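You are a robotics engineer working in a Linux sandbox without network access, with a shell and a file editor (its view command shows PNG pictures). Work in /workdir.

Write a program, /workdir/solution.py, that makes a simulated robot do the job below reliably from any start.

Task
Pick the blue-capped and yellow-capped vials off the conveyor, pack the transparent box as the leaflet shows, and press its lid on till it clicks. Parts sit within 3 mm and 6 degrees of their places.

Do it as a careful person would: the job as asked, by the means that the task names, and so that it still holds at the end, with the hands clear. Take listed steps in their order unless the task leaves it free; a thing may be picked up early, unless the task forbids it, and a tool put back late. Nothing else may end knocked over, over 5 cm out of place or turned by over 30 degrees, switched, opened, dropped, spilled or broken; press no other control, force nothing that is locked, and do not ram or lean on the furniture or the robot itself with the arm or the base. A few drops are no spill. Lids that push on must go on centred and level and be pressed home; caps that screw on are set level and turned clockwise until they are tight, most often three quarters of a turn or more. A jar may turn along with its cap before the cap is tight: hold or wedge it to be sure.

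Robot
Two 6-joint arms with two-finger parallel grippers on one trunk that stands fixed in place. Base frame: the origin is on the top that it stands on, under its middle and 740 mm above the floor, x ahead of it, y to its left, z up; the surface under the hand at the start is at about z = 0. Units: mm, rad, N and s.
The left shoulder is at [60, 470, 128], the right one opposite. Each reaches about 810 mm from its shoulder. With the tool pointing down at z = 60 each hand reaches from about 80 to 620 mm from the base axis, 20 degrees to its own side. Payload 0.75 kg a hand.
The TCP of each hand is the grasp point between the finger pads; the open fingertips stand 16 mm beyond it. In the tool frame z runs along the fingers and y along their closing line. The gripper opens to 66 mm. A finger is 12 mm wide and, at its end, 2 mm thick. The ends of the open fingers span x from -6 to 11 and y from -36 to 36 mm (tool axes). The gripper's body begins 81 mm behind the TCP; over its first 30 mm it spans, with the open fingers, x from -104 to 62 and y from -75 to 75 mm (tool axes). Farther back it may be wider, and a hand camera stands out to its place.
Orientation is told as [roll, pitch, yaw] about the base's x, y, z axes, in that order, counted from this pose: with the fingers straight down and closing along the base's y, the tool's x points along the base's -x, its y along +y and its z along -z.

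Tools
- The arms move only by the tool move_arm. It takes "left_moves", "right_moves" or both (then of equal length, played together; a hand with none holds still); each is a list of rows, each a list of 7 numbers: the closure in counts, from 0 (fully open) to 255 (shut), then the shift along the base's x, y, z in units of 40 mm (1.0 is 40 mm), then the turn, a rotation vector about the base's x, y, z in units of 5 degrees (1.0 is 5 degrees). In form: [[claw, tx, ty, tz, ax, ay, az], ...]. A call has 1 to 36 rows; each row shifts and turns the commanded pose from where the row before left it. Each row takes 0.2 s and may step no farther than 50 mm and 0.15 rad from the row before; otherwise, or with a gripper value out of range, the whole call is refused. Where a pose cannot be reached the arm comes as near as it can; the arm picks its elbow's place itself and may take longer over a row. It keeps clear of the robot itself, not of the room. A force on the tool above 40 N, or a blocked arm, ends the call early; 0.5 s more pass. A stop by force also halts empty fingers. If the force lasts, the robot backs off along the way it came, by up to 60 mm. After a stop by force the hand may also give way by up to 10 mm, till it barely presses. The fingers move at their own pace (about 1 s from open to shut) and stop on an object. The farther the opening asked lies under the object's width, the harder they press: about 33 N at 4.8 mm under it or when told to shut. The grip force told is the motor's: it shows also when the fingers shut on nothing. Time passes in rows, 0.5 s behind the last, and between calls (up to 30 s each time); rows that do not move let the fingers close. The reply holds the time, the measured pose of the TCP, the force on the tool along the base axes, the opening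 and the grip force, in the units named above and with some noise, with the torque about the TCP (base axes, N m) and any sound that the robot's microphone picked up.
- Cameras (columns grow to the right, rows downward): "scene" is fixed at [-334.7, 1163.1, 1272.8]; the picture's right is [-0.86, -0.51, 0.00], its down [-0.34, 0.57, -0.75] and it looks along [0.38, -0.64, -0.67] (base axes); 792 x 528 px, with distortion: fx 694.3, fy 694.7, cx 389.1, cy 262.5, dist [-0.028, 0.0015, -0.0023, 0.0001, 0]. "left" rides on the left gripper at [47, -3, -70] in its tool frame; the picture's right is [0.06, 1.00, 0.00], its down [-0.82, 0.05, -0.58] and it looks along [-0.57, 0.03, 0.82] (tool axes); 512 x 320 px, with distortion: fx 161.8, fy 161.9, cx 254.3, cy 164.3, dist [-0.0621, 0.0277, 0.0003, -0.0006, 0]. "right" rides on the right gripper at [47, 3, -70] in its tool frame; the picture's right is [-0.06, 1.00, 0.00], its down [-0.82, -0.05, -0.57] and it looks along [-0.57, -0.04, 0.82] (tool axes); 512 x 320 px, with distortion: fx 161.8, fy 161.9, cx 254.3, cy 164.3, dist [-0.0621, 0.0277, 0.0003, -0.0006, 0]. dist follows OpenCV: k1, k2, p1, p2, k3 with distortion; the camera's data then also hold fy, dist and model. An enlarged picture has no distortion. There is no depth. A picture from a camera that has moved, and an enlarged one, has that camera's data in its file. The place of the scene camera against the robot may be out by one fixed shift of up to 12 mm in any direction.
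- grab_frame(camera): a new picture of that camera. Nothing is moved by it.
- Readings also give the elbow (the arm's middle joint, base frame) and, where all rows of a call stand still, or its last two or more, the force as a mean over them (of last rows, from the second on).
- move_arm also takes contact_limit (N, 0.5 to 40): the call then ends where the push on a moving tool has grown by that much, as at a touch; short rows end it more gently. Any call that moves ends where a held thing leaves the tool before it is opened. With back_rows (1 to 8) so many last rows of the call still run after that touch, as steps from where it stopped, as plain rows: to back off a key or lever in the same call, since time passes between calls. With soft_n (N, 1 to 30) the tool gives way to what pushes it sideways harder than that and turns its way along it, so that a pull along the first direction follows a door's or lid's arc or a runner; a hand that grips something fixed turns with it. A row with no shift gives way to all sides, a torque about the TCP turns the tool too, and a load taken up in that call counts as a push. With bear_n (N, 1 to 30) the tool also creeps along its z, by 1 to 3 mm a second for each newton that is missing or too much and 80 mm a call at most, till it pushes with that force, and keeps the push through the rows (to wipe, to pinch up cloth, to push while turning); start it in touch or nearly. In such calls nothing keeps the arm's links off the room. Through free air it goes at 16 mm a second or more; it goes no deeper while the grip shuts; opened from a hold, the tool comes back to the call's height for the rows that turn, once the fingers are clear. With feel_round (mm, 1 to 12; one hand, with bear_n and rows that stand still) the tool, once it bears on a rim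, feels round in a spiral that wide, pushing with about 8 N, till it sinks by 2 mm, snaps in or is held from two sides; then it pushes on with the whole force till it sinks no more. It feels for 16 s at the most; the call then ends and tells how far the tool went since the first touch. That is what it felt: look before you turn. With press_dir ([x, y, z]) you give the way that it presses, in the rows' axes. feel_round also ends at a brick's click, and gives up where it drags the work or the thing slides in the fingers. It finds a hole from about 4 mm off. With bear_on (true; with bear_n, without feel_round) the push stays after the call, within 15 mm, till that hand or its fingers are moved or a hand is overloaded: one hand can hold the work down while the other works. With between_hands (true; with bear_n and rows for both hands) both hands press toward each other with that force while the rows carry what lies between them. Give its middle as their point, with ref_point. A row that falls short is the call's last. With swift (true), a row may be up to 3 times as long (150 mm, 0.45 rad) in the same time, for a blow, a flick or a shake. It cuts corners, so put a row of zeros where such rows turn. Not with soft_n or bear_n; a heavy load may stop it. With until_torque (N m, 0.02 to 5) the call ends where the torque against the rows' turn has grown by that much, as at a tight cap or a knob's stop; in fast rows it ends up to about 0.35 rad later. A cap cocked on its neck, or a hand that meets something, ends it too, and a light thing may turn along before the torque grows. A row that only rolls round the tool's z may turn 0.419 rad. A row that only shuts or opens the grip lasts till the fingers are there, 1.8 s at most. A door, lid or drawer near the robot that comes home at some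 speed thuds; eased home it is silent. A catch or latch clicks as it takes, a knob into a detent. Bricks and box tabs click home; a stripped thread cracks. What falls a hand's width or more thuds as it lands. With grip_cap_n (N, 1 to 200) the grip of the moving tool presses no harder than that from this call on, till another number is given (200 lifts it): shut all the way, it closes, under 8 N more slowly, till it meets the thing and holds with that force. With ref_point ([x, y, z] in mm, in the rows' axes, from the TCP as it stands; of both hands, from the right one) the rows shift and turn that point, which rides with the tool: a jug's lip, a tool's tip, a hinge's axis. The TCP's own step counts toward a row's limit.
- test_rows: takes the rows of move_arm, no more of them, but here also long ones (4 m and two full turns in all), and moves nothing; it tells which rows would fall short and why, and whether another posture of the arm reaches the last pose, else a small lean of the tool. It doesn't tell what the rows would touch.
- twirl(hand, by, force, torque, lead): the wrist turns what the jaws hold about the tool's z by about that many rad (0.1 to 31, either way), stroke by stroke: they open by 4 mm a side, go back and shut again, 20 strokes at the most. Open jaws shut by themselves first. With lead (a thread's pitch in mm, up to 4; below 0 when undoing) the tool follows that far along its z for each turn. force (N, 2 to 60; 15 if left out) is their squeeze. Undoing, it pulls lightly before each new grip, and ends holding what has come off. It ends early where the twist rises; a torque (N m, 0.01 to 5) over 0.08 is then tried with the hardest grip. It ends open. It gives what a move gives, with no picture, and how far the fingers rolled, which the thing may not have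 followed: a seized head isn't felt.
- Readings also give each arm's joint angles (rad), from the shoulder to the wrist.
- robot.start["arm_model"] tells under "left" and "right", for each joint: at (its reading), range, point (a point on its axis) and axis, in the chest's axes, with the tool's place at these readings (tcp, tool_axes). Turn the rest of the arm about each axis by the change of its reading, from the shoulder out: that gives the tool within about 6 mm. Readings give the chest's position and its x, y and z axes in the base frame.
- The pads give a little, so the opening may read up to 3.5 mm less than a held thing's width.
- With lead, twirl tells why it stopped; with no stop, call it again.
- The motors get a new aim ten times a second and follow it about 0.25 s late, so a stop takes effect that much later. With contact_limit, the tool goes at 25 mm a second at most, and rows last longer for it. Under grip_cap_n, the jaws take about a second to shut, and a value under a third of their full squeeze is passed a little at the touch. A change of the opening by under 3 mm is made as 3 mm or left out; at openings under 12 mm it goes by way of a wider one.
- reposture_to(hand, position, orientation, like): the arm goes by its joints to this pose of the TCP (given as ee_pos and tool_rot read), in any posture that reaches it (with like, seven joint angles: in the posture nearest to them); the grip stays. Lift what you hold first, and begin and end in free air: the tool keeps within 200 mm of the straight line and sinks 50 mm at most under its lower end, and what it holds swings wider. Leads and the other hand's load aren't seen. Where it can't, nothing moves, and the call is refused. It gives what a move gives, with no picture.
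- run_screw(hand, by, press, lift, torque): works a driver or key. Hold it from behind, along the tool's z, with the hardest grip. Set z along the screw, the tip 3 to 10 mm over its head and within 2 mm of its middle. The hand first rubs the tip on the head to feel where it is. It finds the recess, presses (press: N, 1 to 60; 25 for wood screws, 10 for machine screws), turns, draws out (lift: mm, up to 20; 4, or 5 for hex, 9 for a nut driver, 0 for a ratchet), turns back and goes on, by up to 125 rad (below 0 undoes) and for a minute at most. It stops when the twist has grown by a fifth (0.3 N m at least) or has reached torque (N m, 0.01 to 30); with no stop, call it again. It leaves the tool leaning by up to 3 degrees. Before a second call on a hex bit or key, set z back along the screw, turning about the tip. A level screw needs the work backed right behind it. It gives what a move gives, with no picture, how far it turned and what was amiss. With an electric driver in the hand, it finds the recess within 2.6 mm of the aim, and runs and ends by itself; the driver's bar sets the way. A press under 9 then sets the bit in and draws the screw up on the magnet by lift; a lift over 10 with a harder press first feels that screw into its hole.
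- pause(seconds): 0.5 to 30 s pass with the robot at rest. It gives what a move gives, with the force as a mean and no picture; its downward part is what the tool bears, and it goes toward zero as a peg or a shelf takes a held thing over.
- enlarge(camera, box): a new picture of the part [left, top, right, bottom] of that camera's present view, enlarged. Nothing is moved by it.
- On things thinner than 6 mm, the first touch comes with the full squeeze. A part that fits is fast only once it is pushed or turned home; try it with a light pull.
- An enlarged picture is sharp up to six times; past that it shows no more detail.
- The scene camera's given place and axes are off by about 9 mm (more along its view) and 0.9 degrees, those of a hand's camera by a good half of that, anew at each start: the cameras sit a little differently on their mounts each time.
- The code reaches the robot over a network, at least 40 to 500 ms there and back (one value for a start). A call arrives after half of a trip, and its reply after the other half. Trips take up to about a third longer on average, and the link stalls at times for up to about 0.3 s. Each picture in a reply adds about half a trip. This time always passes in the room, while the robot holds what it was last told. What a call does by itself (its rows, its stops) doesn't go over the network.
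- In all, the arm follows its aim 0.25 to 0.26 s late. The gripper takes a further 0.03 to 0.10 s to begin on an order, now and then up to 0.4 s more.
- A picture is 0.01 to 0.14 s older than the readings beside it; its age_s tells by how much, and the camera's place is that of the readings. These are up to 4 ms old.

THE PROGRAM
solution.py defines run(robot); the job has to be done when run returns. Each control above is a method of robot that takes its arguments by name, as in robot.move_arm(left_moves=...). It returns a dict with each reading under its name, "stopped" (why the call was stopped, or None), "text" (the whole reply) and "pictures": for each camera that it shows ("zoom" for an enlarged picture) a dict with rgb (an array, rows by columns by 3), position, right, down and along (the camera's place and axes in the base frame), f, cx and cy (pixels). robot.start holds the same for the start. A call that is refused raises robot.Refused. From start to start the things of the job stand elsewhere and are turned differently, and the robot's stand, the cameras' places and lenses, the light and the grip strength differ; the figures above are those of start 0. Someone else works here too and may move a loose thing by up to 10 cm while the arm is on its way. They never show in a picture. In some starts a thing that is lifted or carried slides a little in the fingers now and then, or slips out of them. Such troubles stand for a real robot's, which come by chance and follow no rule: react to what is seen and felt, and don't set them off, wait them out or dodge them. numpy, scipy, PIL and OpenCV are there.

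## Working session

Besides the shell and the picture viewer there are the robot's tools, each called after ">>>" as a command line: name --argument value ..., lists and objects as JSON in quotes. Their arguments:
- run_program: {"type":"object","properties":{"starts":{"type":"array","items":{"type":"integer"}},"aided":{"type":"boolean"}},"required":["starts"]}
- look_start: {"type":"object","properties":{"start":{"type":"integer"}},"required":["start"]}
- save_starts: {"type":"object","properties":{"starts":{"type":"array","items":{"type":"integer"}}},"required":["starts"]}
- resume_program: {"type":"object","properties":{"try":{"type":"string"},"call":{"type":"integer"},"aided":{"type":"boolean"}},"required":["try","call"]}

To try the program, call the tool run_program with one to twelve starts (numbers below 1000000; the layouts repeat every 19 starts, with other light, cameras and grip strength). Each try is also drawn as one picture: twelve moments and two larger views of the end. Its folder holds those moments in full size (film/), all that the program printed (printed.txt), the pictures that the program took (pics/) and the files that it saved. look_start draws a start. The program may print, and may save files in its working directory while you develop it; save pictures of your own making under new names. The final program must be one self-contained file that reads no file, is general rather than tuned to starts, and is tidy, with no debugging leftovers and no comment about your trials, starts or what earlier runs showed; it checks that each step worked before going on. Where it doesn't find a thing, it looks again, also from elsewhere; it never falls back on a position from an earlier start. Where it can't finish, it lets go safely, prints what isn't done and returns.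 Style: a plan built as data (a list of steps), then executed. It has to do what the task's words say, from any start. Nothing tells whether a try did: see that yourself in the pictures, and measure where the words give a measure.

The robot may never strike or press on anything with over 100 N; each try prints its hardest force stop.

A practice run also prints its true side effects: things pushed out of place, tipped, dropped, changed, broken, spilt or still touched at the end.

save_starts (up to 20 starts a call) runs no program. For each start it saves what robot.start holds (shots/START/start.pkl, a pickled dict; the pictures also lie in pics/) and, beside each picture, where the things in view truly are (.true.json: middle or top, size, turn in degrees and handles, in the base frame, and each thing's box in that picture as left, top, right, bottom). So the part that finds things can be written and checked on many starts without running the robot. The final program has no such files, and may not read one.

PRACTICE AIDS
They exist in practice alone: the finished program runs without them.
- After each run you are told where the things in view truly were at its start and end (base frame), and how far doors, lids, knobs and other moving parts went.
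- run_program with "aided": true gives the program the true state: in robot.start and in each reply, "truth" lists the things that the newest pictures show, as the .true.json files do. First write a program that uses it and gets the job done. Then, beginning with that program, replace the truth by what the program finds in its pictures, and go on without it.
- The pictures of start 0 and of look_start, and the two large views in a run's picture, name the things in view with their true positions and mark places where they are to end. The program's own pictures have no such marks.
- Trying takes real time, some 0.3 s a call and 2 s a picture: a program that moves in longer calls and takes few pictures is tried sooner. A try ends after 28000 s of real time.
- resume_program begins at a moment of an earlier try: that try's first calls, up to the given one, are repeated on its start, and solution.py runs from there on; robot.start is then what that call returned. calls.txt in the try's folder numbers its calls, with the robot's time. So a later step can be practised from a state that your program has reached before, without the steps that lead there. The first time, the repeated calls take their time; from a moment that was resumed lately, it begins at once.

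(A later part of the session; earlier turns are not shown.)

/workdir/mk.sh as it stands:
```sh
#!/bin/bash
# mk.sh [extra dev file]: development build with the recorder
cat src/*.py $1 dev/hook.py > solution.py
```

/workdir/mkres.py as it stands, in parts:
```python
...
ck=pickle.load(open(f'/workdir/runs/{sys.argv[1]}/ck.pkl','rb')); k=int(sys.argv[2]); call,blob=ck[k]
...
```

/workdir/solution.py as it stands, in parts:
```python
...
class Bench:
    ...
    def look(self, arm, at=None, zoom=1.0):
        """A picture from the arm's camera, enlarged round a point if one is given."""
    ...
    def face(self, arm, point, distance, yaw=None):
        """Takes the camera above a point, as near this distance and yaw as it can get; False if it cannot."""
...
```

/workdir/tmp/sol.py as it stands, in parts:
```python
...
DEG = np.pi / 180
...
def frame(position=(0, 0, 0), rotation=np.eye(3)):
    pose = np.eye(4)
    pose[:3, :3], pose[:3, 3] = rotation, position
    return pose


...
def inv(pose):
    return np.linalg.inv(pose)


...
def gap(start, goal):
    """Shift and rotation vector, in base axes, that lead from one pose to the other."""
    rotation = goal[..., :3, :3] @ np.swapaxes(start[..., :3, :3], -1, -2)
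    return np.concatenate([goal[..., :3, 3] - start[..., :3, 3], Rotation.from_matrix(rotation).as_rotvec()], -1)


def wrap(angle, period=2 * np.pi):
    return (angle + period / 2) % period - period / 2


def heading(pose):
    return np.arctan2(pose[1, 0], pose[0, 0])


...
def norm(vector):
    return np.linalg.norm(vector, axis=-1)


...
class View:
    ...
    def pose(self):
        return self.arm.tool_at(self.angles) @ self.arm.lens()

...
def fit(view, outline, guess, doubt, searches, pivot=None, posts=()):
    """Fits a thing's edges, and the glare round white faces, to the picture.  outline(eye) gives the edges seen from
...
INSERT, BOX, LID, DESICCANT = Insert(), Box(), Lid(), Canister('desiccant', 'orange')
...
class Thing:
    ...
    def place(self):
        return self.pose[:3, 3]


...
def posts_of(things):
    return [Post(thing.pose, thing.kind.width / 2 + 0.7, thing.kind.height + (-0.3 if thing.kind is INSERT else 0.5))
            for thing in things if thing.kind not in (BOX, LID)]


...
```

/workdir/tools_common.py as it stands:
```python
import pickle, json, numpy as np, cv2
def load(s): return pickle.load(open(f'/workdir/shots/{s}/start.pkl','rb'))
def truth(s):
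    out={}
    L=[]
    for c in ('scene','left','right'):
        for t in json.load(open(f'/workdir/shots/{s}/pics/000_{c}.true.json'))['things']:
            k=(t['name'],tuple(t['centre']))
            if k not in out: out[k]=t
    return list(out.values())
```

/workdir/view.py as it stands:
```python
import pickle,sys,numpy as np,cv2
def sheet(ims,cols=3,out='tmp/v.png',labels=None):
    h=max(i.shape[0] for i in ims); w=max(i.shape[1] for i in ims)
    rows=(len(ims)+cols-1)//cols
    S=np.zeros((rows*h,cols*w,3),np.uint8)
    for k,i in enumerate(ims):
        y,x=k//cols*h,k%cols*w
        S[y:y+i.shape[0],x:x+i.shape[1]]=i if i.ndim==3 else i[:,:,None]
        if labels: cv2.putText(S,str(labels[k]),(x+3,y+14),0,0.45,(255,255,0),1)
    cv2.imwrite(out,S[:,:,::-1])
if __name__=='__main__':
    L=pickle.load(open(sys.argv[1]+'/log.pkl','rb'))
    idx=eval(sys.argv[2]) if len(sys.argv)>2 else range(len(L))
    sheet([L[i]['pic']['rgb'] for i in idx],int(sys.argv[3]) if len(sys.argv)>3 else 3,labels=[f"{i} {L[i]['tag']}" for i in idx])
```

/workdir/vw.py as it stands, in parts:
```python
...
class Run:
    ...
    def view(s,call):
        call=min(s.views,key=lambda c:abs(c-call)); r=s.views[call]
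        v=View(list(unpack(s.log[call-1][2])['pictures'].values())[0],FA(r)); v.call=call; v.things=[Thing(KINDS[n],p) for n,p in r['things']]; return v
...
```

View /workdir/tmp/v615.png

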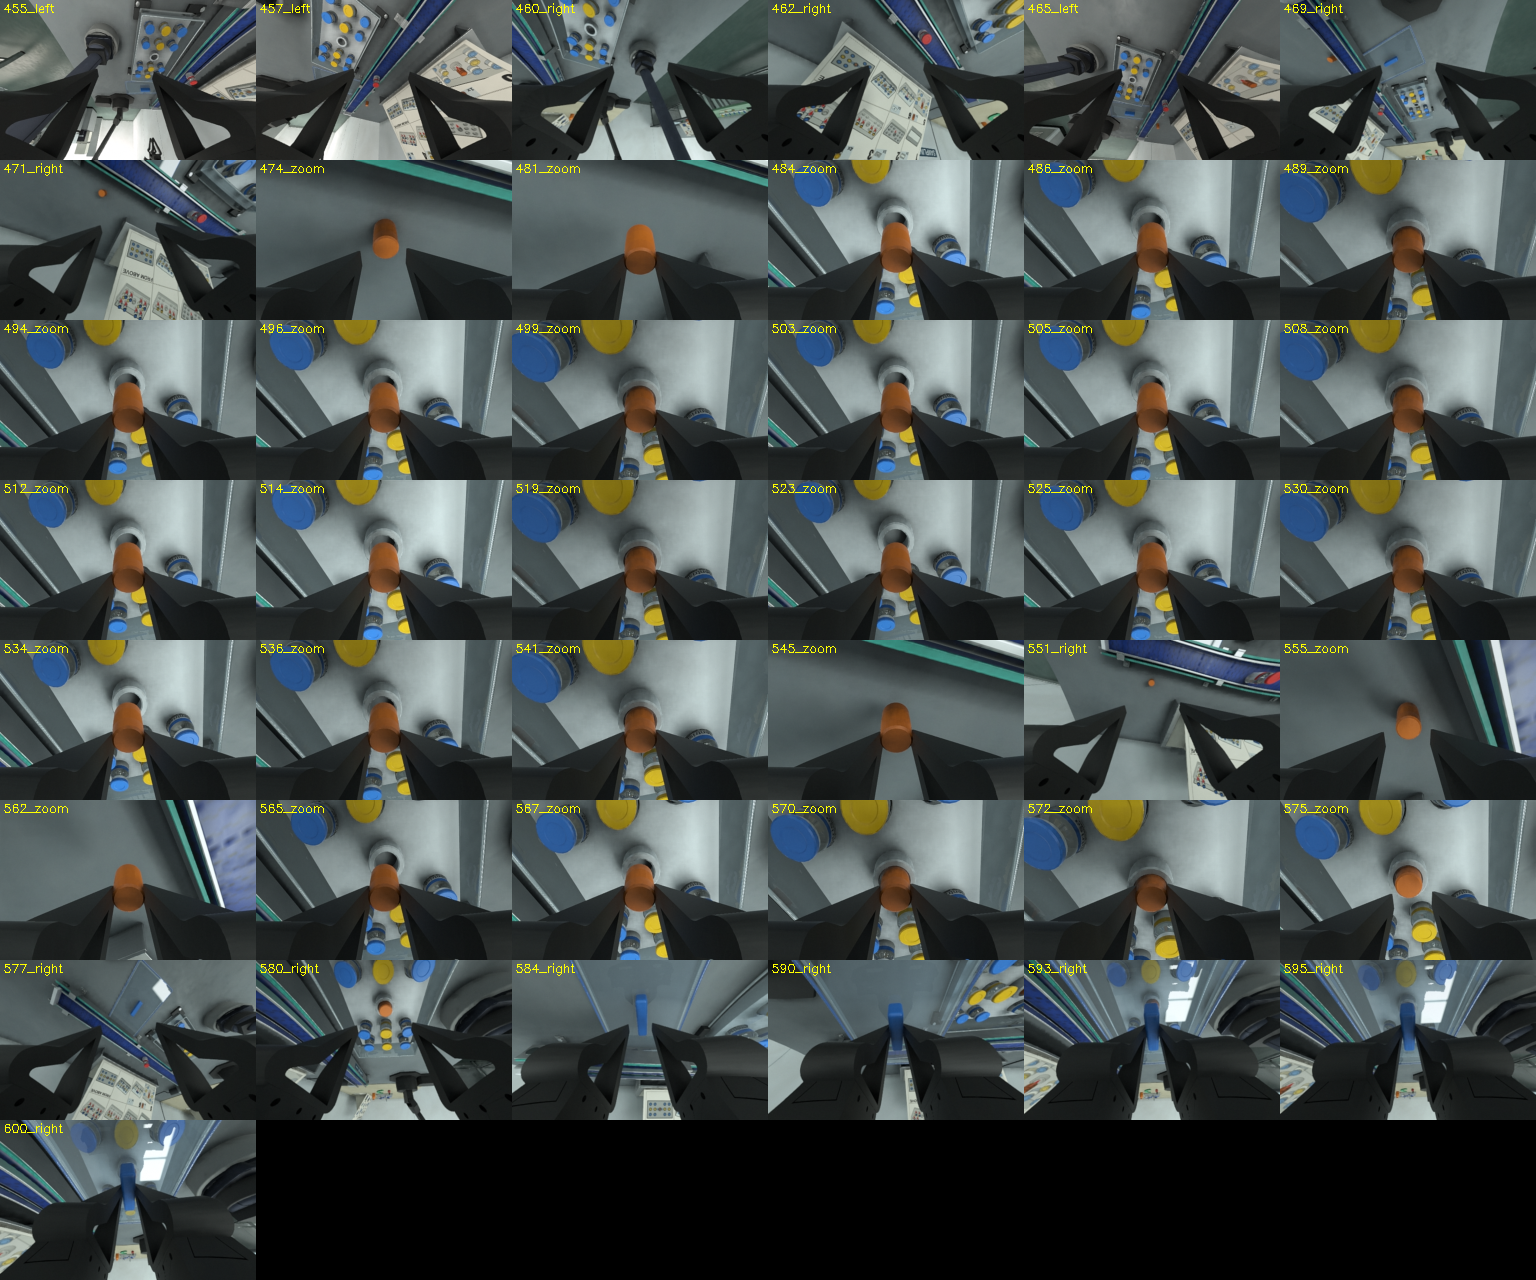

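View /workdir/start0/pics/000_scene.png

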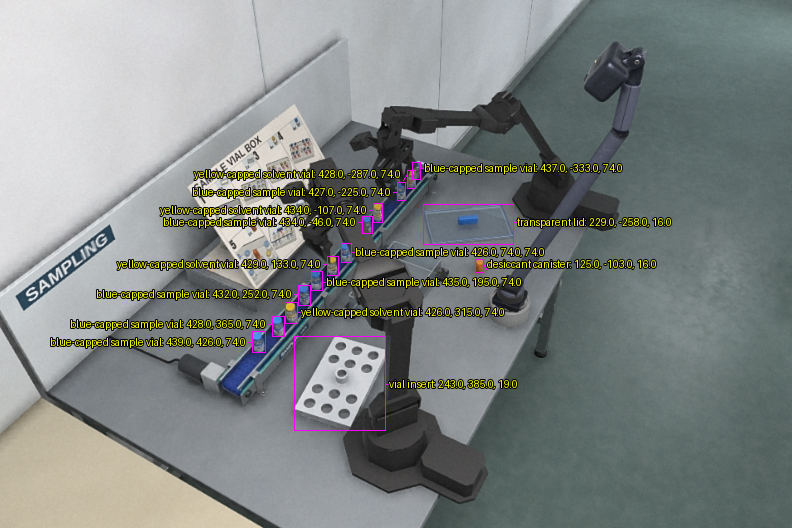

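```bash
cd /workdir && ls shots | tr '\n' ' '; echo; ls shots/5 shots/5/pics 2>/dev/null; python - <<'E'
import json,glob
for s in (4,5,7):
    for f in sorted(glob.glob(f'shots/{s}/pics/*.true.json')):
        d=json.load(open(f))
        items=d if isinstance(d,list) else d.get('things',d)
        for t in items:
            if 'box' in str(t.get('name','')) or 'insert' in str(t.get('name','')): print(s,f,t)
E
cat dev/hook.py | head -80; cat mkres.py
```

```text
0 1 10 11 12 13 14 15 16 17 18 2 208 3 300 301 302 303 304 305 306 307 308 309 310 311 312 313 314 315 316 317 318 319 320 321 322 323 324 325 326 327 328 329 330 331 332 333 334 335 336 337 338 339 340 341 342 343 344 345 346 347 348 349 350 351 352 353 354 355 356 357 358 359 360 361 362 363 364 365 366 367 368 369 370 371 372 373 374 375 376 377 378 379 380 381 382 383 384 385 386 387 388 389 390 391 392 393 394 395 396 397 398 4 5 506 520 521 522 523 524 525 526 527 528 529 530 531 532 533 534 535 536 537 538 539 540 541 542 543 544 545 546 547 548 549 550 551 552 553 554 555 556 557 558 559 560 561 562 563 564 565 566 567 568 569 570 571 572 573 574 575 576 577 578 6 7 8 9 
shots/5:
pics
start.pkl

shots/5/pics:
000_left.json
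000_left.png
000_left.true.json
000_right.json
000_right.png
000_right.true.json
000_scene.json
000_scene.png
000_scene.true.json
4 shots/4/pics/000_left.true.json {'name': 'vial insert', 'centre': [198.0, 255.0, 19.0], 'size': [223.0, 133.0, 38.0], 'yaw': 95.0, 'tilt': 0, 'foot_top_z': [0.0, 38.0], 'box': [265, -42, 472, 64]}
4 shots/4/pics/000_right.true.json {'name': 'vial insert', 'centre': [198.0, 255.0, 19.0], 'size': [223.0, 133.0, 38.0], 'yaw': 95.0, 'tilt': 0, 'foot_top_z': [0.0, 38.0], 'box': [475, -106, 687, -4]}
4 shots/4/pics/000_scene.true.json {'name': 'vial insert', 'centre': [198.0, 255.0, 19.0], 'size': [223.0, 133.0, 38.0], 'yaw': 95.0, 'tilt': 0, 'foot_top_z': [0.0, 38.0], 'box': [236, 223, 331, 302]}
5 shots/5/pics/000_left.true.json {'name': 'vial insert', 'centre': [161.0, 272.0, 19.0], 'size': [223.0, 133.0, 38.0], 'yaw': -50.0, 'tilt': 0, 'foot_top_z': [0.0, 38.0], 'box': [307, -39, 459, 53]}
5 shots/5/pics/000_right.true.json {'name': 'vial insert', 'centre': [161.0, 272.0, 19.0], 'size': [223.0, 133.0, 38.0], 'yaw': -50.0, 'tilt': 0, 'foot_top_z': [0.0, 38.0], 'box': [568, -106, 687, 12]}
5 shots/5/pics/000_scene.true.json {'name': 'vial insert', 'centre': [161.0, 272.0, 19.0], 'size': [223.0, 133.0, 38.0], 'yaw': -50.0, 'tilt': 0, 'foot_top_z': [0.0, 38.0], 'box': [262, 231, 348, 278]}
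7 shots/7/pics/000_left.true.json {'name': 'vial insert', 'centre': [161.0, 274.0, 19.0], 'size': [223.0, 133.0, 38.0], 'yaw': -144.0, 'tilt': 0, 'foot_top_z': [0.0, 38.0], 'box': [335, -54, 520, 66]}
7 shots/7/pics/000_right.true.json {'name': 'vial insert', 'centre': [161.0, 274.0, 19.0], 'size': [223.0, 133.0, 38.0], 'yaw': -144.0, 'tilt': 0, 'foot_top_z': [0.0, 38.0]}
7 shots/7/pics/000_scene.true.json {'name': 'vial insert', 'centre': [161.0, 274.0, 19.0], 'size': [223.0, 133.0, 38.0], 'yaw': -144.0, 'tilt': 0, 'foot_top_z': [0.0, 38.0], 'box': [264, 145, 383, 248]}

# ================= development only =================
import pickle as _pk, time as _time, traceback as _tb
np.set_printoptions(precision=2, suppress=True, linewidth=200)
_real_run = run
_LOG = []; _STATE = {'rec': None}
def _say(*a):
    rec = _STATE['rec']; _LOG.append('[%d] ' % (len(rec.log) if isinstance(rec, _Rec) else rec.i if rec else 0) + ' '.join(str(x) for x in a))
_U = np.repeat([1, DEG], 3)
def _wrap(cls, name, after):
    old = getattr(cls, name)
    def new(self, *a, **k):
        try: r = old(self, *a, **k)
        except Trouble as t:
            _say('  !', name, t); raise
        after(self, r, *a, **k); return r
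    setattr(cls, name, new)
def _lean(R): return np.arccos(-R[2, 2]) / DEG
_wrap(Hands, 'choose_arm', lambda s, r, thing, seat: _say('grasp', r[0].side, thing.kind.name, thing.place, '->', seat[:3, 3], 'cost %.1f lean %.0f z %.1f' % (s.choose_grasp(r[0], thing, seat)[0], _lean(r[1]), r[1][2, 3])))
_wrap(Hands, 'measure', lambda s, r, arm, thing: _say('  measured', None if r is None else gap(thing.pose, r) / _U))
_wrap(Job, 'find', lambda s, r, *a: _say('found', r.kind.name, r.place, '%.0f' % (heading(r.pose) / DEG)))
_wrap(Hands, 'pick', lambda s, r, arm, *a: _say('  picked width', arm.width, 'held', untwist(inv(PINCH) @ arm.load.pose)[:3]))
_oml = Hands.measure_load
def _nml(view, *a):
    r = _oml(view, *a)
    if r is None: _say('  load unseen'); return r
    h = inv(view.arm.tool @ PINCH) @ r.pose; ax = h[:3, 2]; t = -h[2, 3] / ax[2]
    _say('  load at pinch x,y %.2f %.2f height %.1f swing %.1f roll %.1f share %.2f n %d w %.1f' % (*(h[:3, 3] + t * ax)[:2], t, np.arctan2(ax[0], -ax[2]) / DEG, np.arcsin(ax[1]) / DEG, r.share, r.count, view.arm.width))
    return r
Hands.measure_load = staticmethod(_nml)
_wrap(Hands, 'inspect', lambda s, r, arm, holder: _say('  holder', 'kept' if r is holder.pose else gap(holder.pose, r) / _U))
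_wrap(Hands, 'sinks', lambda s, r, arm, holder, seat, height: _say('  sinks', r, 'off', gap(seat, arm.tool @ arm.load.pose) / _U))
_VIEWS = {}; _FITS = []
def _call():
    rec = _STATE['rec']; return len(rec.log) if isinstance(rec, _Rec) else rec.i
def _seen(s, v, *a, **k):
    v.call = _call(); arm = v.arm
    _VIEWS[v.call] = dict(pose=v.pose, tool=arm.tool, lens=arm.lens(), width=arm.width, side=arm.side, angles=arm.angles, load=arm.load and (arm.load.kind.name, arm.load.pose.copy()), things=[(t.kind.name, t.pose.copy()) for t in s.things])
_wrap(Bench, 'look', _seen)
_ofit = fit
def fit(view, outline, guess, *a, **k):
    r = _ofit(view, outline, guess, *a, **k)
    if hasattr(outline, '__self__'): _FITS.append((getattr(view, 'call', 0), outline.__self__.name, outline.__name__, inv(view.pose) @ r.pose, r.share, r.count))
    return r
_wrap(Arm, 'nudge', lambda s, r, goal, point, **k: _say('    nudge miss', gap(goal @ frame(point), s.tool @ frame(point)) / _U, 'z %.1f' % carry(s.tool, point)[2], 'F', s.force))
_wrap(Calibration, 'learn', lambda s, r, view, mark, found: _say('learn', view.arm.side, mark.kind.name, '%.2f' % r, mark.place, '%.2f' % (heading(mark.pose) / DEG), 'share %.2f n %d' % (found.share, found.count)))
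_wrap(Job, 'survey_conveyor', lambda s, r, *a: _say('survey', [(t.kind.name[0], *np.round(t.place[:2]).astype(int).tolist()) for t in s.bench.things if t.kind in VIALS]))
class _Rec:
    def __init__(s, robot): s._r = robot; s.log = []; s.start = robot.start; s.Refused = robot.Refused
    def __getattr__(s, name):
        f = getattr(s._r, name)
        def call(**k):
            r = f(**k); s.log.append((name, k, _pack(r)))
            if 'bear_n' in k: _say('  bear', k['bear_n'], r['left_ft_force'], r['right_ft_force'])
            extra = [l for l in r['text'].split('\n') if 'heard' in l or 'stopped' in l or 'short' in l or 'reach' in l]
            if extra: _say('   ##', extra)
            return r
        return call
def _pack(r):
    r = dict(r)
    if r.get('pictures'): r['pictures'] = {c: {**p, 'rgb': cv2.imencode('.png', np.asarray(p['rgb']))[1]} for c, p in r['pictures'].items()}
    return r
import io as _io
_KINDS = {k.name: k for k in (INSERT, BOX, LID, DESICCANT, *VIALS)}
class _P(_pk.Pickler):
    def persistent_id(s, o):
        if isinstance(o, Part): return ('kind', o.name)
        if o is _STATE['rec']: return ('robot', '')
        if isinstance(o, type) and globals().get(o.__name__) is o: return ('class', o.__name__)
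class _Un(_pk.Unpickler):
    def persistent_load(s, p): return _KINDS[p[1]] if p[0] == 'kind' else _STATE['rec'] if p[0] == 'robot' else globals()[p[1]]
def _stepped(index, step):
    def action(job, *a):
        rec = _STATE['rec']; _say('STEP', index, step.title)
        if isinstance(rec, _Rec):
            f = _io.BytesIO(); _P(f).dump(job); _CK[index] = _CK.get(index) or (len(rec.log), f.getvalue())
        try: step.action(job, *a)
        except Trouble as t:
            _say('TROUBLE', t); raise
    return step._replace(action=action)
# mkres.py run step [experiment file]: build a solution that resumes at that step
import sys,pickle,base64,zlib,subprocess
ck=pickle.load(open(f'/workdir/runs/{sys.argv[1]}/ck.pkl','rb')); k=int(sys.argv[2]); call,blob=ck[k]
open('/workdir/tmp/res.py','w').write((open(sys.argv[3]).read() if len(sys.argv)>3 else '')+f'\nRESUME = ({k}, {base64.b64encode(zlib.compress(blob))!r})\n')
subprocess.run(['/workdir/mk.sh','tmp/res.py']); print('resume at call',call)
```

```bash
cd /workdir && sed -n 80,140p dev/hook.py; cat rp.py; ls -la runs/043_start605 | head -20; cat vw.py; nproc
```

```text
    return step._replace(action=action)
_CK = {}
PLAN[:] = [_stepped(i, s) for i, s in enumerate(PLAN)]
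_Job = Job
def run(robot):
    global Job
    rec = _STATE['rec'] = _Rec(robot); t = _time.time(); c = _time.process_time()
    if 'RESUME' in globals():
        import base64, zlib
        job = _Un(_io.BytesIO(zlib.decompress(base64.b64decode(RESUME[1])))).load(); _init = _Job.__init__
        _Job.__init__ = lambda s, r: s.__dict__.update(job.__dict__); del PLAN[:RESUME[0]]
        if 'EXPERIMENT' in globals(): PLAN[:] = [Step('experiment', EXPERIMENT)]
    try: _real_run(rec)
    except Exception: print(_tb.format_exc()[-700:])
    finally:
        _pk.dump((_pack(robot.start), rec.log), open('rec.pkl', 'wb')); _pk.dump(_CK, open('ck.pkl', 'wb')); _pk.dump((_VIEWS, _FITS), open('views.pkl', 'wb')); open('log.txt', 'w').write('\n'.join(_LOG) + '\n')
        print('real %.0f s, cpu %.0f s, calls %d, pictures %d' % (_time.time() - t, _time.process_time() - c, len(rec.log), sum(n in ('grab_frame', 'enlarge') for n, _, _ in rec.log)))
_wrap(Hands, 'draw_out', lambda s, r, arm: _say('  drawn to', s.origin[:3, 3], '%.0f' % (heading(s.origin) / DEG), arm.force))
# replay a run with the solution that made it (or the present sources); keeps views and fits
import sys, types, importlib.util
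from devlib import *
def replay(run, present=False, patch=None, stop=None):
    d=f'/workdir/runs/{run}'
    text=(src+open('/workdir/dev/hook.py').read()) if present else open(d+'/solution.py').read()
    m=types.ModuleType('m'); sys.modules['m']=m; exec(compile(text,'m','exec'),m.__dict__)
    rob=Replay(run,stop); m._STATE['rec']=rob; m.views={}; m.fits=[]; m.jobs=[]
    ol=m.Bench.look
    def look(s,*a,**k):
        v=ol(s,*a,**k); v.call=rob.i; m.views[rob.i]=v; v.pose0=v.pose; v.tool0=v.arm.tool; v.load0=v.arm.load and m.Thing(v.arm.load.kind,v.arm.load.pose.copy()); return v
    m.Bench.look=look
    of=m.fit
    def fit(view,outline,guess,*a,**k):
        r=of(view,outline,guess,*a,**k); m.fits.append((getattr(view,'call',0),outline,inv(view.pose)@guess,r._replace(pose=inv(view.pose)@r.pose))); return r
    m.fit=fit
    oi=m.Job.__init__
    def init(s,r): oi(s,r); m.jobs.append(s)
    m.Job.__init__=init
    if patch: patch(m)
    try: m._real_run(rob)
    except End: pass
    except Exception as e: print('replay error',repr(e))
    m.job=m.jobs[0]; m.rob=rob
    return m
def drawn(m,call,s=1.5,best=True):
    v=m.views[call]; F=[f for f in m.fits if f[0]==call]
    if best:
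        G={}
        for f in F:
            k=(f[1].__self__.name,tuple(np.round(f[3].pose[:3,3]/25)))
            if k not in G or f[3].count>=G[k][3].count: G[k]=f
        F=list(G.values())
    im=draw(v,[(v.pose@f[3].pose,f[1]) for f in F],s)
    cv2.putText(im,f'{call} '+' '.join('%s %.2f/%d'%(f[1].__self__.name[:3],f[3].share,f[3].count) for f in F[:6]),(3,14),0,0.45,(255,255,0),1)
    return im
if __name__=='__main__':
    m=replay(sys.argv[1]); calls=eval(sys.argv[2]); s=float(sys.argv[4]) if len(sys.argv)>4 else 1.0
    calls=[min(m.views,key=lambda c:abs(c-x)) for x in calls]
    sheet([drawn(m,c,s) for c in calls],int(sys.argv[3]) if len(sys.argv)>3 else 3)
total 111572
drwxr-xr-x   4 agent agent     4096 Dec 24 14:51 .
drwxr-xr-x 175 agent agent     4096 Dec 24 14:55 ..
-rw-r--r--   1 agent agent    10191 Jan  1  1970 calls.txt
-rw-r--r--   1 agent agent 75347132 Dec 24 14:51 ck.pkl
drwxr-xr-x   2 agent agent     4096 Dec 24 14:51 film
-rw-r--r--   1 agent agent  1355297 Jan  1  1970 film.png
-rw-r--r--   1 agent agent    28044 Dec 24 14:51 log.txt
drwxr-xr-x   2 agent agent    12288 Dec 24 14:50 pics
-rw-r--r--   1 agent agent      112 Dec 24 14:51 printed.txt
-rw-r--r--   1 agent agent 36891396 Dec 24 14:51 rec.pkl
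-rw-r--r--   1 agent agent    87813 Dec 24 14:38 solution.py
-rw-r--r--   1 agent agent   488515 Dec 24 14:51 views.pkl
# vw.py run "[calls]" [columns] [scale]: recorded views with their fits, without a replay
from devlib import *
KINDS={k.name:k for k in (INSERT,BOX,LID,DESICCANT,*VIALS)}
class FA:
    def __init__(s,r): s.l=r['lens']; s.tool=r['tool']; s.width=r['width']; s.load=r['load'] and Thing(KINDS[r['load'][0]],r['load'][1].copy()); s.side=r['side']; s.angles=r['angles']
    def lens(s): return s.l
    def read_camera(s,t): pass
    def tool_at(s,a): return s.tool
class Run:
    def __init__(s,run):
        d=glob.glob(f'/workdir/runs/{run.replace("_","_start") if "start" not in run else run}')[0]; s.name=d.split('/')[-1]
        s.start,s.log=pickle.load(open(d+'/rec.pkl','rb')); s.views,s.fits=pickle.load(open(d+'/views.pkl','rb'))
    def view(s,call):
        call=min(s.views,key=lambda c:abs(c-call)); r=s.views[call]
        v=View(list(unpack(s.log[call-1][2])['pictures'].values())[0],FA(r)); v.call=call; v.things=[Thing(KINDS[n],p) for n,p in r['things']]; return v
    def drawn(s,call,scale=1.2,fits=True):
        v=s.view(call); G={}
        for c,name,o,pose,share,count in s.fits:
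            k=(name,tuple(np.round(pose[:3,3]/40)))
            if c==v.call and fits and (k not in G or count*share>=G[k][3]*G[k][4]): G[k]=(name,o,pose,share,count)
        F=sorted(G.values(),key=lambda f:-f[3]*f[4])[:8]
        im=draw(v,[(v.pose@f[2],getattr(KINDS[f[0]],f[1])) for f in F if f[3]>0.3],scale)
        cv2.putText(im,f'{s.name[-3:]}:{v.call} '+' '.join('%s %.2f/%d'%(f[0][:3],f[3],f[4]) for f in F[:4]),(3,14),0,0.45,(255,255,0),1); return im
if __name__=='__main__':
    R=Run(sys.argv[1]); sheet([R.drawn(c,float(sys.argv[4]) if len(sys.argv)>4 else 1.2) for c in eval(sys.argv[2])],int(sys.argv[3]) if len(sys.argv)>3 else 3)
2
```

```bash
cd /workdir && cat > tmp/rel.py <<'E'
import sys; sys.path.insert(0,'/workdir')
from vw import *
def rel(v):
    box=[t for t in v.things if t.kind is BOX]; ins=[t for t in v.things if t.kind is INSERT]
    if not box or not ins or norm(box[0].place-ins[0].place)>10: return None
    box,ins=box[0],ins[0]
    posts=posts_of(t for t in v.things if t.kind in VIALS or t.kind is DESICCANT)
    b=fit(v,BOX.outline,box.pose,(4,4,2,0.4,0.4,1),[5,3,2,2],box.pose,posts)
    if b.share<0.6 or b.count<150: return None
    i=fit(v,INSERT.outline,b.pose@inv(box.pose)@ins.pose,(2,2,0.2,0.05,0.05,1),[3,2,2],ins.pose,posts)
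    if i.share<0.6 or i.count<100: return None
    d=gap(b.pose,i.pose)
    return d[0],d[1],wrap(heading(i.pose)-heading(b.pose),np.pi)/DEG,b.share,b.count,i.share,i.count,norm(v.pose[:3,3]-box.place),np.degrees(np.arctan2(norm(v.pose[:2,3]-box.place[:2]),v.pose[2,3]))
for run in sys.argv[1:]:
    R=Run(run); print(R.name)
    for c in sorted(R.views):
        if R.views[c]['load']: continue
        if norm(R.views[c]['pose'][:2,3]-[t[1] for t in R.views[c]['things'] if t[0]=='box'][0][:2,3] if any(t[0]=='box' for t in R.views[c]['things']) else np.ones(2)*999)>230: continue
        r=rel(R.view(c))
        if r: print('  ',c,R.views[c]['side'][0],len([t for t in R.views[c]['things'] if 'vial' in t[0] and t[1][2,3]<30]),'%5.1f %5.1f %5.2f  box %.2f/%d ins %.2f/%d dist %.0f ang %.0f'%r)
E
python tmp/rel.py 043_600 043_603 043_607
```

```text
043_start600
043_start603
043_start607
```

```bash
cd /workdir && python - <<'E'
import sys; sys.path.insert(0,'/workdir')
from vw import *
R=Run('043_600')
print(R.name,len(R.views))
for c in sorted(R.views)[10:45]:
    r=R.views[c]; print(c,r['side'],r['load'] and r['load'][0],[(t[0][:3],t[1][:3,3].round(1).tolist()) for t in r['things'] if t[0] in('box','insert')], r['pose'][:3,3].round())
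E
```

```text
043_start600 142
24 left None [('ins', [195.8, 294.4, 0.0])] [196. 169. 383.]
26 left None [('ins', [195.8, 294.4, 0.0]), ('box', [272.1, 22.8, 0.0])] [232.  95. 288.]
28 left None [('ins', [195.9, 294.3, 0.0]), ('box', [272.8, 22.4, 0.0])] [334. 128. 269.]
30 left None [('ins', [196.0, 294.1, 0.0]), ('box', [273.0, 22.0, 0.0])] [195.  40. 288.]
33 left None [('ins', [196.0, 294.1, 0.0]), ('box', [273.0, 22.0, 0.0])] [282.  62. 175.]
36 left None [('ins', [196.0, 294.1, 0.0]), ('box', [273.0, 22.0, 0.0])] [155. 298. 131.]
41 left insert [('box', [273.0, 22.0, 0.0])] [156. 294. 177.]
44 left insert [('box', [273.0, 22.0, 0.0])] [286.  62. 186.]
46 left insert [('box', [273.0, 22.0, 0.0])] [286.  63. 176.]
50 left insert [('box', [273.0, 22.0, 0.0])] [287.  64. 160.]
57 left insert [('box', [273.0, 22.0, 0.0])] [287.  65. 105.]
61 left None [('box', [273.0, 22.0, 0.0]), ('ins', [273.1, 23.2, 4.0])] [290.  85. 246.]
63 left None [('box', [273.0, 21.9, 0.0]), ('ins', [272.4, 24.0, 4.0])] [207.  41. 244.]
66 right None [('box', [273.1, 21.9, 0.0]), ('ins', [272.5, 23.8, 4.0])] [ 236. -111.  257.]
68 right None [('box', [285.4, 28.3, 0.0]), ('ins', [284.7, 30.2, 4.0])] [166.  59. 209.]
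70 right None [('box', [284.6, 27.6, 0.0]), ('ins', [284.0, 29.5, 4.0])] [178. -75. 398.]
72 right None [('box', [280.9, 26.4, 0.0]), ('ins', [280.3, 28.3, 4.0])] [283.   2. 242.]
74 right None [('box', [280.2, 26.5, 0.0]), ('ins', [279.6, 28.4, 4.0])] [ 100. -228.  276.]
76 right None [('box', [279.6, 26.2, 0.0]), ('ins', [279.0, 28.1, 4.0])] [160. -15. 210.]
78 right None [('box', [279.7, 26.7, 0.0]), ('ins', [279.1, 28.6, 4.0])] [ 275. -243.  317.]
80 right None [('box', [279.7, 26.7, 0.0]), ('ins', [279.1, 28.7, 4.0])] [ 447. -230.  257.]
82 right None [('box', [280.1, 27.2, 0.0]), ('ins', [279.5, 29.1, 4.0])] [254.  14. 250.]
85 left None [('box', [280.1, 27.2, 0.0]), ('ins', [279.5, 29.1, 4.0])] [409. 416. 328.]
86 left None [('box', [280.1, 27.2, 0.0]), ('ins', [279.5, 29.1, 4.0])] [409. 416. 328.]
88 left None [('box', [280.1, 27.2, 0.0]), ('ins', [279.5, 29.1, 4.0])] [326. 180. 311.]
91 right None [('box', [280.1, 27.2, 0.0]), ('ins', [279.5, 29.1, 4.0])] [ 333. -124.  304.]
93 right None [('box', [280.1, 27.2, 0.0]), ('ins', [279.5, 29.1, 4.0])] [ 410. -360.  339.]
97 left None [('box', [280.1, 27.2, 0.0]), ('ins', [279.5, 29.1, 4.0])] [392. 124. 184.]
104 left yellow-capped vial [('box', [280.1, 27.2, 0.0]), ('ins', [279.5, 29.1, 4.0])] [397. 124. 222.]
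107 left yellow-capped vial [('box', [280.1, 27.2, 0.0]), ('ins', [279.5, 29.1, 4.0])] [278. 173. 144.]
109 left yellow-capped vial [('box', [280.1, 27.2, 0.0]), ('ins', [279.5, 29.1, 4.0])] [276. 173. 131.]
114 left yellow-capped vial [('box', [280.1, 27.2, 0.0]), ('ins', [279.5, 29.1, 4.0])] [277. 173. 112.]
116 left yellow-capped vial [('box', [280.1, 27.2, 0.0]), ('ins', [279.5, 29.1, 4.0])] [277. 172. 105.]
119 left None [('box', [280.1, 27.2, 0.0]), ('ins', [279.5, 29.1, 4.0])] [277. 170. 146.]
123 right None [('box', [280.1, 27.2, 0.0]), ('ins', [279.5, 29.1, 4.0])] [ 369. -346.  201.]
```

```bash
cd /workdir && cat devlib.py | head -40; python - <<'E'
import sys; sys.path.insert(0,'/workdir')
from vw import *
R=Run('043_600')
for c in (61,63,68,72,76,82,119):
    v=R.view(c)
    box=[t for t in v.things if t.kind is BOX][0]; ins=[t for t in v.things if t.kind is INSERT][0]
    for o in (BOX.outline,BOX.mouth):
        b=fit(v,o,box.pose,(4,4,2,0.4,0.4,1),[5,3,2,2],box.pose)
        print(c,b.share,b.count,gap(box.pose,b.pose).round(3))
    i=fit(v,INSERT.outline,ins.pose,(4,4,2,0.4,0.4,1),[5,3,2,2],ins.pose)
    print('   ins',i.share,i.count,gap(ins.pose,i.pose).round(3))
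E
python vw.py 043_600 "[61,63,72,82]" 2 1.5
```

```text
import pickle, glob, json, sys, time, numpy as np, cv2, types
from tools_common import load, truth
from view import sheet
np.set_printoptions(linewidth=220,suppress=True,precision=2)
src=''.join(open(f).read() for f in sorted(glob.glob('/workdir/src/*.py')))
open('/workdir/tmp/sol.py','w').write(src); sys.path.insert(0,'/workdir/tmp')
import sol
from sol import *
class Fake:
    def __init__(s,start): s.start=start
def draw(view,items,s=2,crop=None):
    im=cv2.resize(view.rgb.astype(np.uint8),None,fx=s,fy=s,interpolation=cv2.INTER_CUBIC)
    for (pose,outline),c in zip(items,[(255,0,0),(0,255,0),(255,0,255),(255,255,0),(0,255,255)]*5):
        T=inv(view.pose)@pose; o=outline(inv(T)[:3,3]) if callable(outline) else outline
        P=carry(T,o.points if hasattr(o,'points') else o)
        for (x,y),v in zip(view.pixels(P),view.shows(P)):
            if abs(x)<5000 and abs(y)<5000: cv2.circle(im,(int(((x+.5)*s-.5)*16),int(((y+.5)*s-.5)*16)),16,c if v else (90,90,255),-1,cv2.LINE_AA,4)
    return im
def unpack(r):
    r=dict(r)
    if r.get('pictures'): r['pictures']={c:{**p,'rgb':cv2.imdecode(p['rgb'],1)} for c,p in r['pictures'].items()}
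    return r
class End(BaseException): pass
class Replay:
    class Refused(Exception): pass
    def __init__(s,run,stop=None):
        d=glob.glob(f'/workdir/runs/{run}*')[0] if not run.startswith('/') else run
        if '_' in run and not run.startswith('/'): d=f'/workdir/runs/{run}'
        st,s.log=pickle.load(open(d+'/rec.pkl','rb')); s.start=unpack(st); s.i=0; s.stop=stop
    def __getattr__(s,name):
        if name.startswith('__'): raise AttributeError(name)
        def call(**k):
            if s.i>=len(s.log) or s.i==s.stop: raise End()
            n,_,r=s.log[s.i]
            if n!=name: print('replay diverged at',s.i,n,name); raise End()
            s.i+=1; return unpack(r)
        return call
61 0.44886363636363635 79 [-0.51  1.61  0.78  0.   -0.   -0.  ]
61 0.9512195121951219 78 [-0.49  1.62  0.79  0.   -0.   -0.  ]
   ins 1.0 329 [-0.81  0.91 -0.47  0.    0.    0.  ]
63 0.5 95 [-0.44  0.92  0.1   0.    0.    0.  ]
63 1.0 94 [-0.43  0.92  0.1   0.    0.    0.  ]
   ins 1.0 412 [ 0.07 -0.34 -0.21  0.    0.    0.  ]
68 0.050314465408805034 8 [ 4.35  0.7   0.38  0.    0.   -0.  ]
68 0.09195402298850575 8 [ 4.35  0.7   0.38  0.    0.   -0.  ]
   ins 0.06376811594202898 22 [ 1.73 -0.15  1.03 -0.   -0.    0.  ]
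72 0.4318181818181818 76 [-1.77  0.97  0.58 -0.    0.   -0.  ]
72 1.0 73 [-1.75  1.02  0.63  0.    0.   -0.  ]
   ins 1.0 368 [-1.5   0.04 -0.17  0.   -0.    0.  ]
76 0.4939759036144578 82 [-0.49  1.61  0.43 -0.    0.   -0.  ]
76 0.8617021276595744 81 [-0.5   1.61  0.45 -0.    0.   -0.  ]
   ins 0.9973753280839895 380 [ 0.14  0.49 -0.09 -0.   -0.   -0.  ]
82 0.455 91 [-0.1   1.08  0.31 -0.    0.   -0.  ]
82 1.0 88 [-0.09  1.09  0.33 -0.    0.   -0.  ]
   ins 1.0 399 [ 0.19  0.15 -0.16  0.    0.    0.  ]
119 0.4666666666666667 28 [ 0.05  0.94  0.32  0.    0.   -0.  ]
119 0.7105263157894737 27 [ 0.1   0.93  0.3   0.   -0.   -0.  ]
   ins 0.888268156424581 159 [ 0.33 -0.15  0.33 -0.   -0.    0.  ]
```

View /workdir/tmp/v.png

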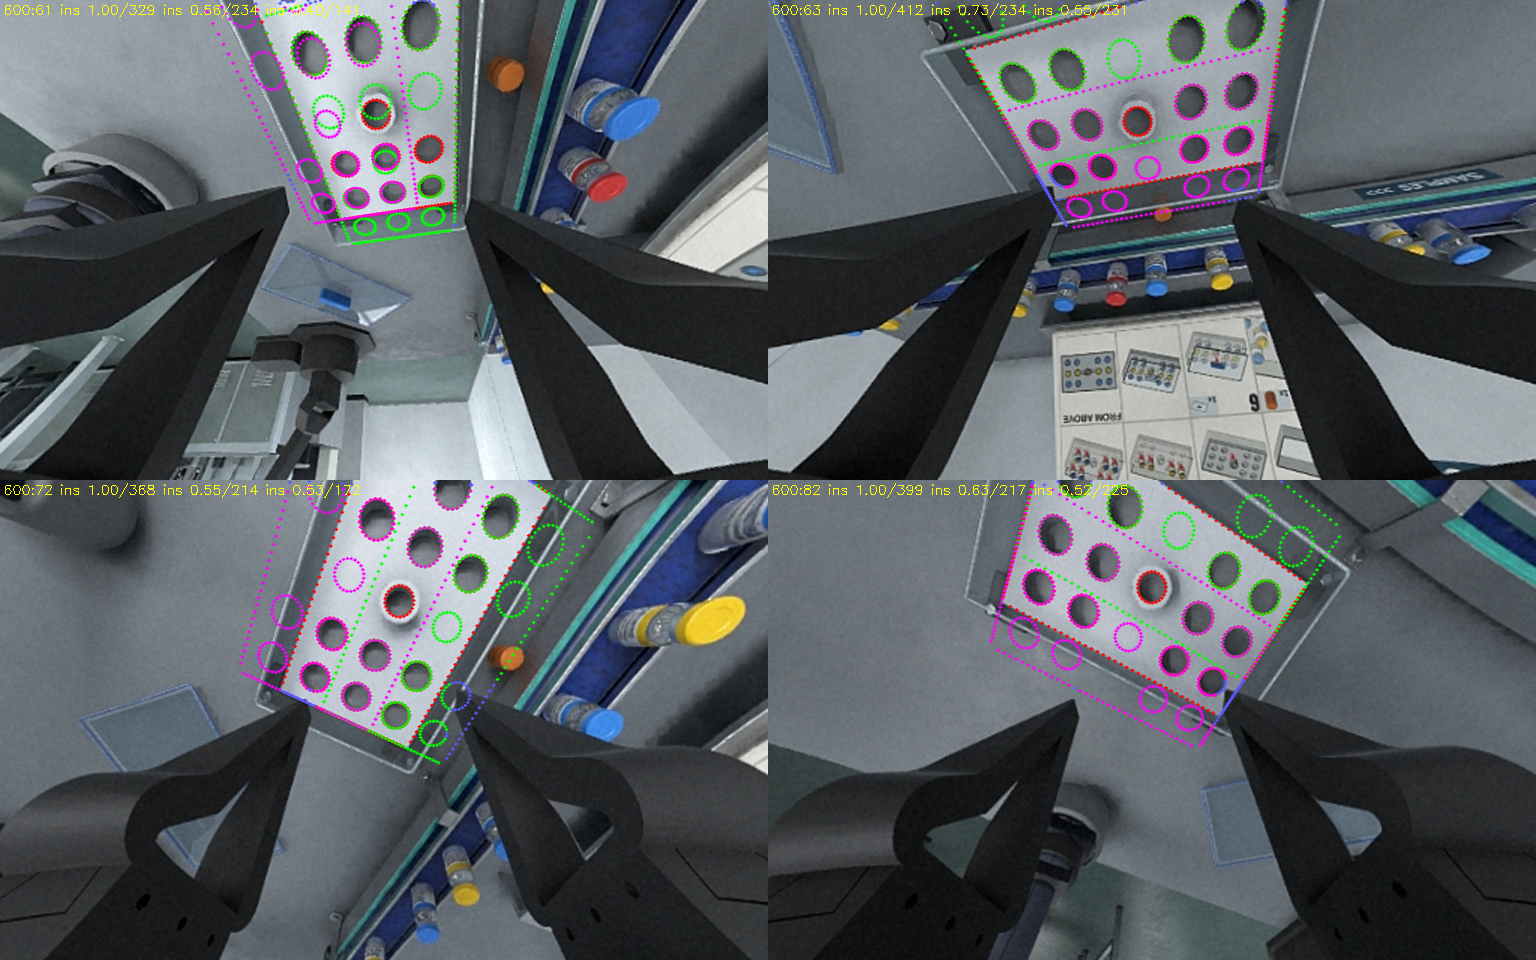

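```bash
cd /workdir && cat > tmp/rel.py <<'E'
import sys; sys.path.insert(0,'/workdir')
from vw import *
def rel(v):
    box=[t for t in v.things if t.kind is BOX]; ins=[t for t in v.things if t.kind is INSERT]
    if not box or not ins or norm(box[0].place-ins[0].place)>10: return None
    box,ins=box[0],ins[0]
    posts=posts_of(t for t in v.things if t.kind in VIALS or t.kind is DESICCANT)
    i=fit(v,INSERT.outline,ins.pose,(4,4,2,0.4,0.4,1),[5,3,2,2],ins.pose,posts)
    if i.share<0.7 or i.count<100: return None
    g=i.pose@frame(-Z*BOX.floor)
    b=fit(v,BOX.mouth,g,(3,3,0.1,0.02,0.02,1),[4,3,2,2],g)
    if b.share<0.6 or b.count<40: return None
    d=gap(b.pose,i.pose)
    return d[0],d[1],wrap(heading(i.pose)-heading(b.pose),np.pi)/DEG,*np.sqrt(np.diag(b.covariance))[:2],b.share,b.count,i.share,i.count,norm(v.pose[:3,3]-box.place),np.degrees(np.arctan2(norm(v.pose[:2,3]-box.place[:2]),v.pose[2,3]))
if __name__=='__main__':
  for run in sys.argv[1:]:
    R=Run(run); print(R.name)
    for c in sorted(R.views):
        if R.views[c]['load']: continue
        if norm(R.views[c]['pose'][:2,3]-[t[1] for t in R.views[c]['things'] if t[0]=='box'][0][:2,3] if any(t[0]=='box' for t in R.views[c]['things']) else np.ones(2)*999)>230: continue
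        r=rel(R.view(c))
        if r: print('  ',c,R.views[c]['side'][0],len([t for t in R.views[c]['things'] if 'vial' in t[0] and t[1][2,3]<30]),'%5.1f %5.1f %5.2f sd %.2f %.2f box %.2f/%d ins %.2f/%d dist %.0f ang %.0f'%r)
E
python tmp/rel.py 043_600 043_603 043_607 043_610
```

```text
043_start600
   61 l 0   0.1   1.6  0.11 sd 0.43 0.26 box 0.90/75 ins 1.00/329 dist 255 ang 15
   63 l 0  -0.3   0.8  0.10 sd 0.20 0.20 box 1.00/94 ins 1.00/412 dist 253 ang 16
   70 r 0  -0.6   0.7  0.19 sd 0.14 0.24 box 0.77/110 ins 1.00/456 dist 425 ang 20
   72 r 0  -0.4   1.2  0.40 sd 0.34 0.18 box 1.00/73 ins 1.00/368 dist 243 ang 6
   76 r 0  -0.4   1.0  0.29 sd 0.24 0.32 box 0.82/78 ins 1.00/380 dist 245 ang 31
   82 r 0  -0.5   0.9  0.27 sd 0.21 0.19 box 1.00/88 ins 1.00/399 dist 252 ang 7
   398 l 12  -1.2  -1.5  0.10 sd 0.15 0.31 box 0.96/107 ins 0.83/161 dist 344 ang 30
   405 r 12  -0.9  -2.5  0.03 sd 0.42 0.23 box 0.81/73 ins 0.95/190 dist 320 ang 28
   438 r 12  -1.0   0.0  0.06 sd 0.74 0.35 box 0.81/44 ins 0.89/105 dist 180 ang 27
043_start603
   70 l 0  -0.1   0.8  0.50 sd 0.45 0.26 box 0.87/68 ins 1.00/340 dist 253 ang 15
   72 l 0  -0.0   0.2  0.09 sd 0.19 0.18 box 1.00/90 ins 1.00/390 dist 253 ang 16
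   75 r 0  -1.0  -0.1  0.25 sd 0.70 0.23 box 0.62/66 ins 1.00/392 dist 294 ang 35
   79 r 0   1.2   1.2  0.14 sd 0.26 0.36 box 0.79/52 ins 1.00/327 dist 236 ang 19
   81 r 0  -0.3  -0.5  0.19 sd 0.27 0.14 box 0.75/108 ins 1.00/454 dist 397 ang 19
   91 r 0  -0.3   0.4  0.21 sd 0.22 0.19 box 0.88/100 ins 1.00/442 dist 300 ang 19
   399 r 12  -1.6   1.4  0.17 sd 0.48 0.40 box 0.80/72 ins 0.94/129 dist 356 ang 30
   404 l 12  -0.9   1.6 -0.10 sd 0.14 0.40 box 0.77/96 ins 0.98/246 dist 326 ang 25
   406 l 12  -0.9   1.6  0.09 sd 0.76 0.18 box 1.00/65 ins 0.99/159 dist 318 ang 19
043_start607
   64 l 0   0.0  -1.6 -0.56 sd 0.20 0.26 box 0.84/83 ins 0.95/382 dist 254 ang 24
   77 r 0  -0.1  -2.6 -0.49 sd 0.47 0.17 box 0.95/70 ins 0.99/367 dist 224 ang 19
   83 r 0  -0.7  -1.0 -0.33 sd 0.23 0.23 box 0.67/64 ins 0.92/396 dist 292 ang 17
   399 r 12  -0.8   0.2 -0.20 sd 0.22 0.41 box 0.69/91 ins 0.90/211 dist 332 ang 22
043_start610
   60 l 0   0.9  -1.0 -0.09 sd 0.71 0.25 box 0.64/58 ins 1.00/342 dist 253 ang 33
   62 l 0   0.8  -1.2 -0.00 sd 0.18 0.30 box 0.79/81 ins 0.94/373 dist 252 ang 33
   65 r 0   1.4  -1.2  0.20 sd 0.23 0.20 box 0.80/69 ins 0.99/366 dist 238 ang 21
   71 r 0   1.1  -1.4 -0.17 sd 0.18 0.28 box 1.00/84 ins 1.00/396 dist 232 ang 26
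   81 r 0   0.8  -1.1  0.06 sd 0.18 0.22 box 0.74/90 ins 0.93/418 dist 401 ang 20
   396 r 12  -0.8  -0.9  0.08 sd 0.70 0.33 box 0.89/47 ins 0.85/132 dist 352 ang 28
   408 r 12  -1.3  -2.1 -0.42 sd 0.39 0.19 box 0.82/56 ins 0.89/131 dist 342 ang 25
```

```bash
cd /workdir && cp -r src old/src_044 && cat > tmp/exp_off.py <<'E'
def EXPERIMENT(job):
    bench = job.bench
    middle = job.insert.place + Z * 40
    for arm in bench.arms:
        for distance, yaw in ((230, 0), (290, 0), (260, -30 * arm.sign)):
            bench.face(arm, middle, distance, heading(bench.station) + yaw * DEG)
            for zoom in (1, 1.7):
                bench.look(arm, middle, zoom)
E
python mkres.py 043_start600 17 tmp/exp_off.py; for s in 601 602 603 604 605 606 607 608 609 610 611; do python -c "
import pickle;print($s,pickle.load(open('runs/043_start$s/ck.pkl','rb'))[17][0])"; done; ls -la solution.py
```

```text
resume at call 431
601 446
602 433
603 442
604 440
605 456
606 421
607 422
608 429
609 437
610 431
611 427
-rw-r--r-- 1 agent agent 1373294 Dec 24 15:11 solution.py
```

>>> resume_program --try "043_start600" --call 431

```text
start 600: the program ran to its end; ended at 794 s after 19 calls; force stops 0; side effects: none; picture: runs/045_start600/film.png
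truly, at the start (base frame, mm): vial insert middle [195.0, 297.0, 19.0], turned 10.0 degrees; blue-capped sample vial middle [436.0, 406.0, 74.0], turned -88.0 degrees; blue-capped sample vial middle [439.0, 324.0, 74.0], turned 95.0 degrees; yellow-capped solvent vial middle [426.0, 265.0, 74.0], turned -135.0 degrees; blue-capped sample vial middle [435.0, 222.0, 74.0], turned 2.0 degrees; blue-capped sample vial middle [435.0, 145.0, 74.0], turned -50.0 degrees; yellow-capped solvent vial middle [429.0, 83.0, 74.0], turned -91.0 degrees; blue-capped sample vial middle [425.0, 14.0, 74.0], turned -88.0 degrees; blue-capped sample vial middle [434.0, -96.0, 74.0], turned -117.0 degrees; yellow-capped solvent vial middle [434.0, -157.0, 74.0], turned -138.0 degrees; blue-capped sample vial middle [432.0, -222.0, 74.0], turned -90.0 degrees; blue-capped sample vial middle [431.0, -395.0, 74.0], turned -3.0 degrees; yellow-capped solvent vial middle [428.0, -337.0, 74.0], turned -125.0 degrees; desiccant canister middle [379.0, 32.0, 16.0], turned -115.0 degrees; transparent lid middle [143.0, -256.0, 16.0], turned -48.0 degrees; red-capped sample vial middle [434.0, -34.0, 74.0], turned -134.0 degrees
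truly, at the end (base frame, mm): vial insert middle [273.0, 26.0, 23.0], turned -90.0 degrees; blue-capped sample vial middle [313.0, 71.0, 31.0], turned -88.0 degrees; blue-capped sample vial middle [232.0, 112.0, 31.0], turned 20.0 degrees; yellow-capped solvent vial middle [272.0, 72.0, 31.0], turned -164.0 degrees; blue-capped sample vial middle [231.0, 71.0, 31.0], turned 17.0 degrees; blue-capped sample vial middle [314.0, 113.0, 31.0], turned -96.0 degrees; yellow-capped solvent vial middle [272.0, 113.0, 31.0], turned -136.0 degrees; blue-capped sample vial middle [313.0, -19.0, 31.0], turned -117.0 degrees; blue-capped sample vial middle [313.0, -61.0, 31.0], turned -91.0 degrees; yellow-capped solvent vial middle [273.0, -61.0, 31.0], turned -109.0 degrees; blue-capped sample vial middle [231.0, -61.0, 31.0], turned -30.0 degrees; blue-capped sample vial middle [231.0, -20.0, 31.0], turned -3.0 degrees; yellow-capped solvent vial middle [272.0, -20.0, 31.0], turned -80.0 degrees; desiccant canister middle [272.0, 25.0, 38.0], turned -176.0 degrees; transparent lid middle [143.0, -256.0, 16.0], turned -48.0 degrees; large transparent box middle [274.0, 26.0, 31.0], turned -90.0 degrees
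real 18 s, cpu 1 s, calls 19, pictures 12
```

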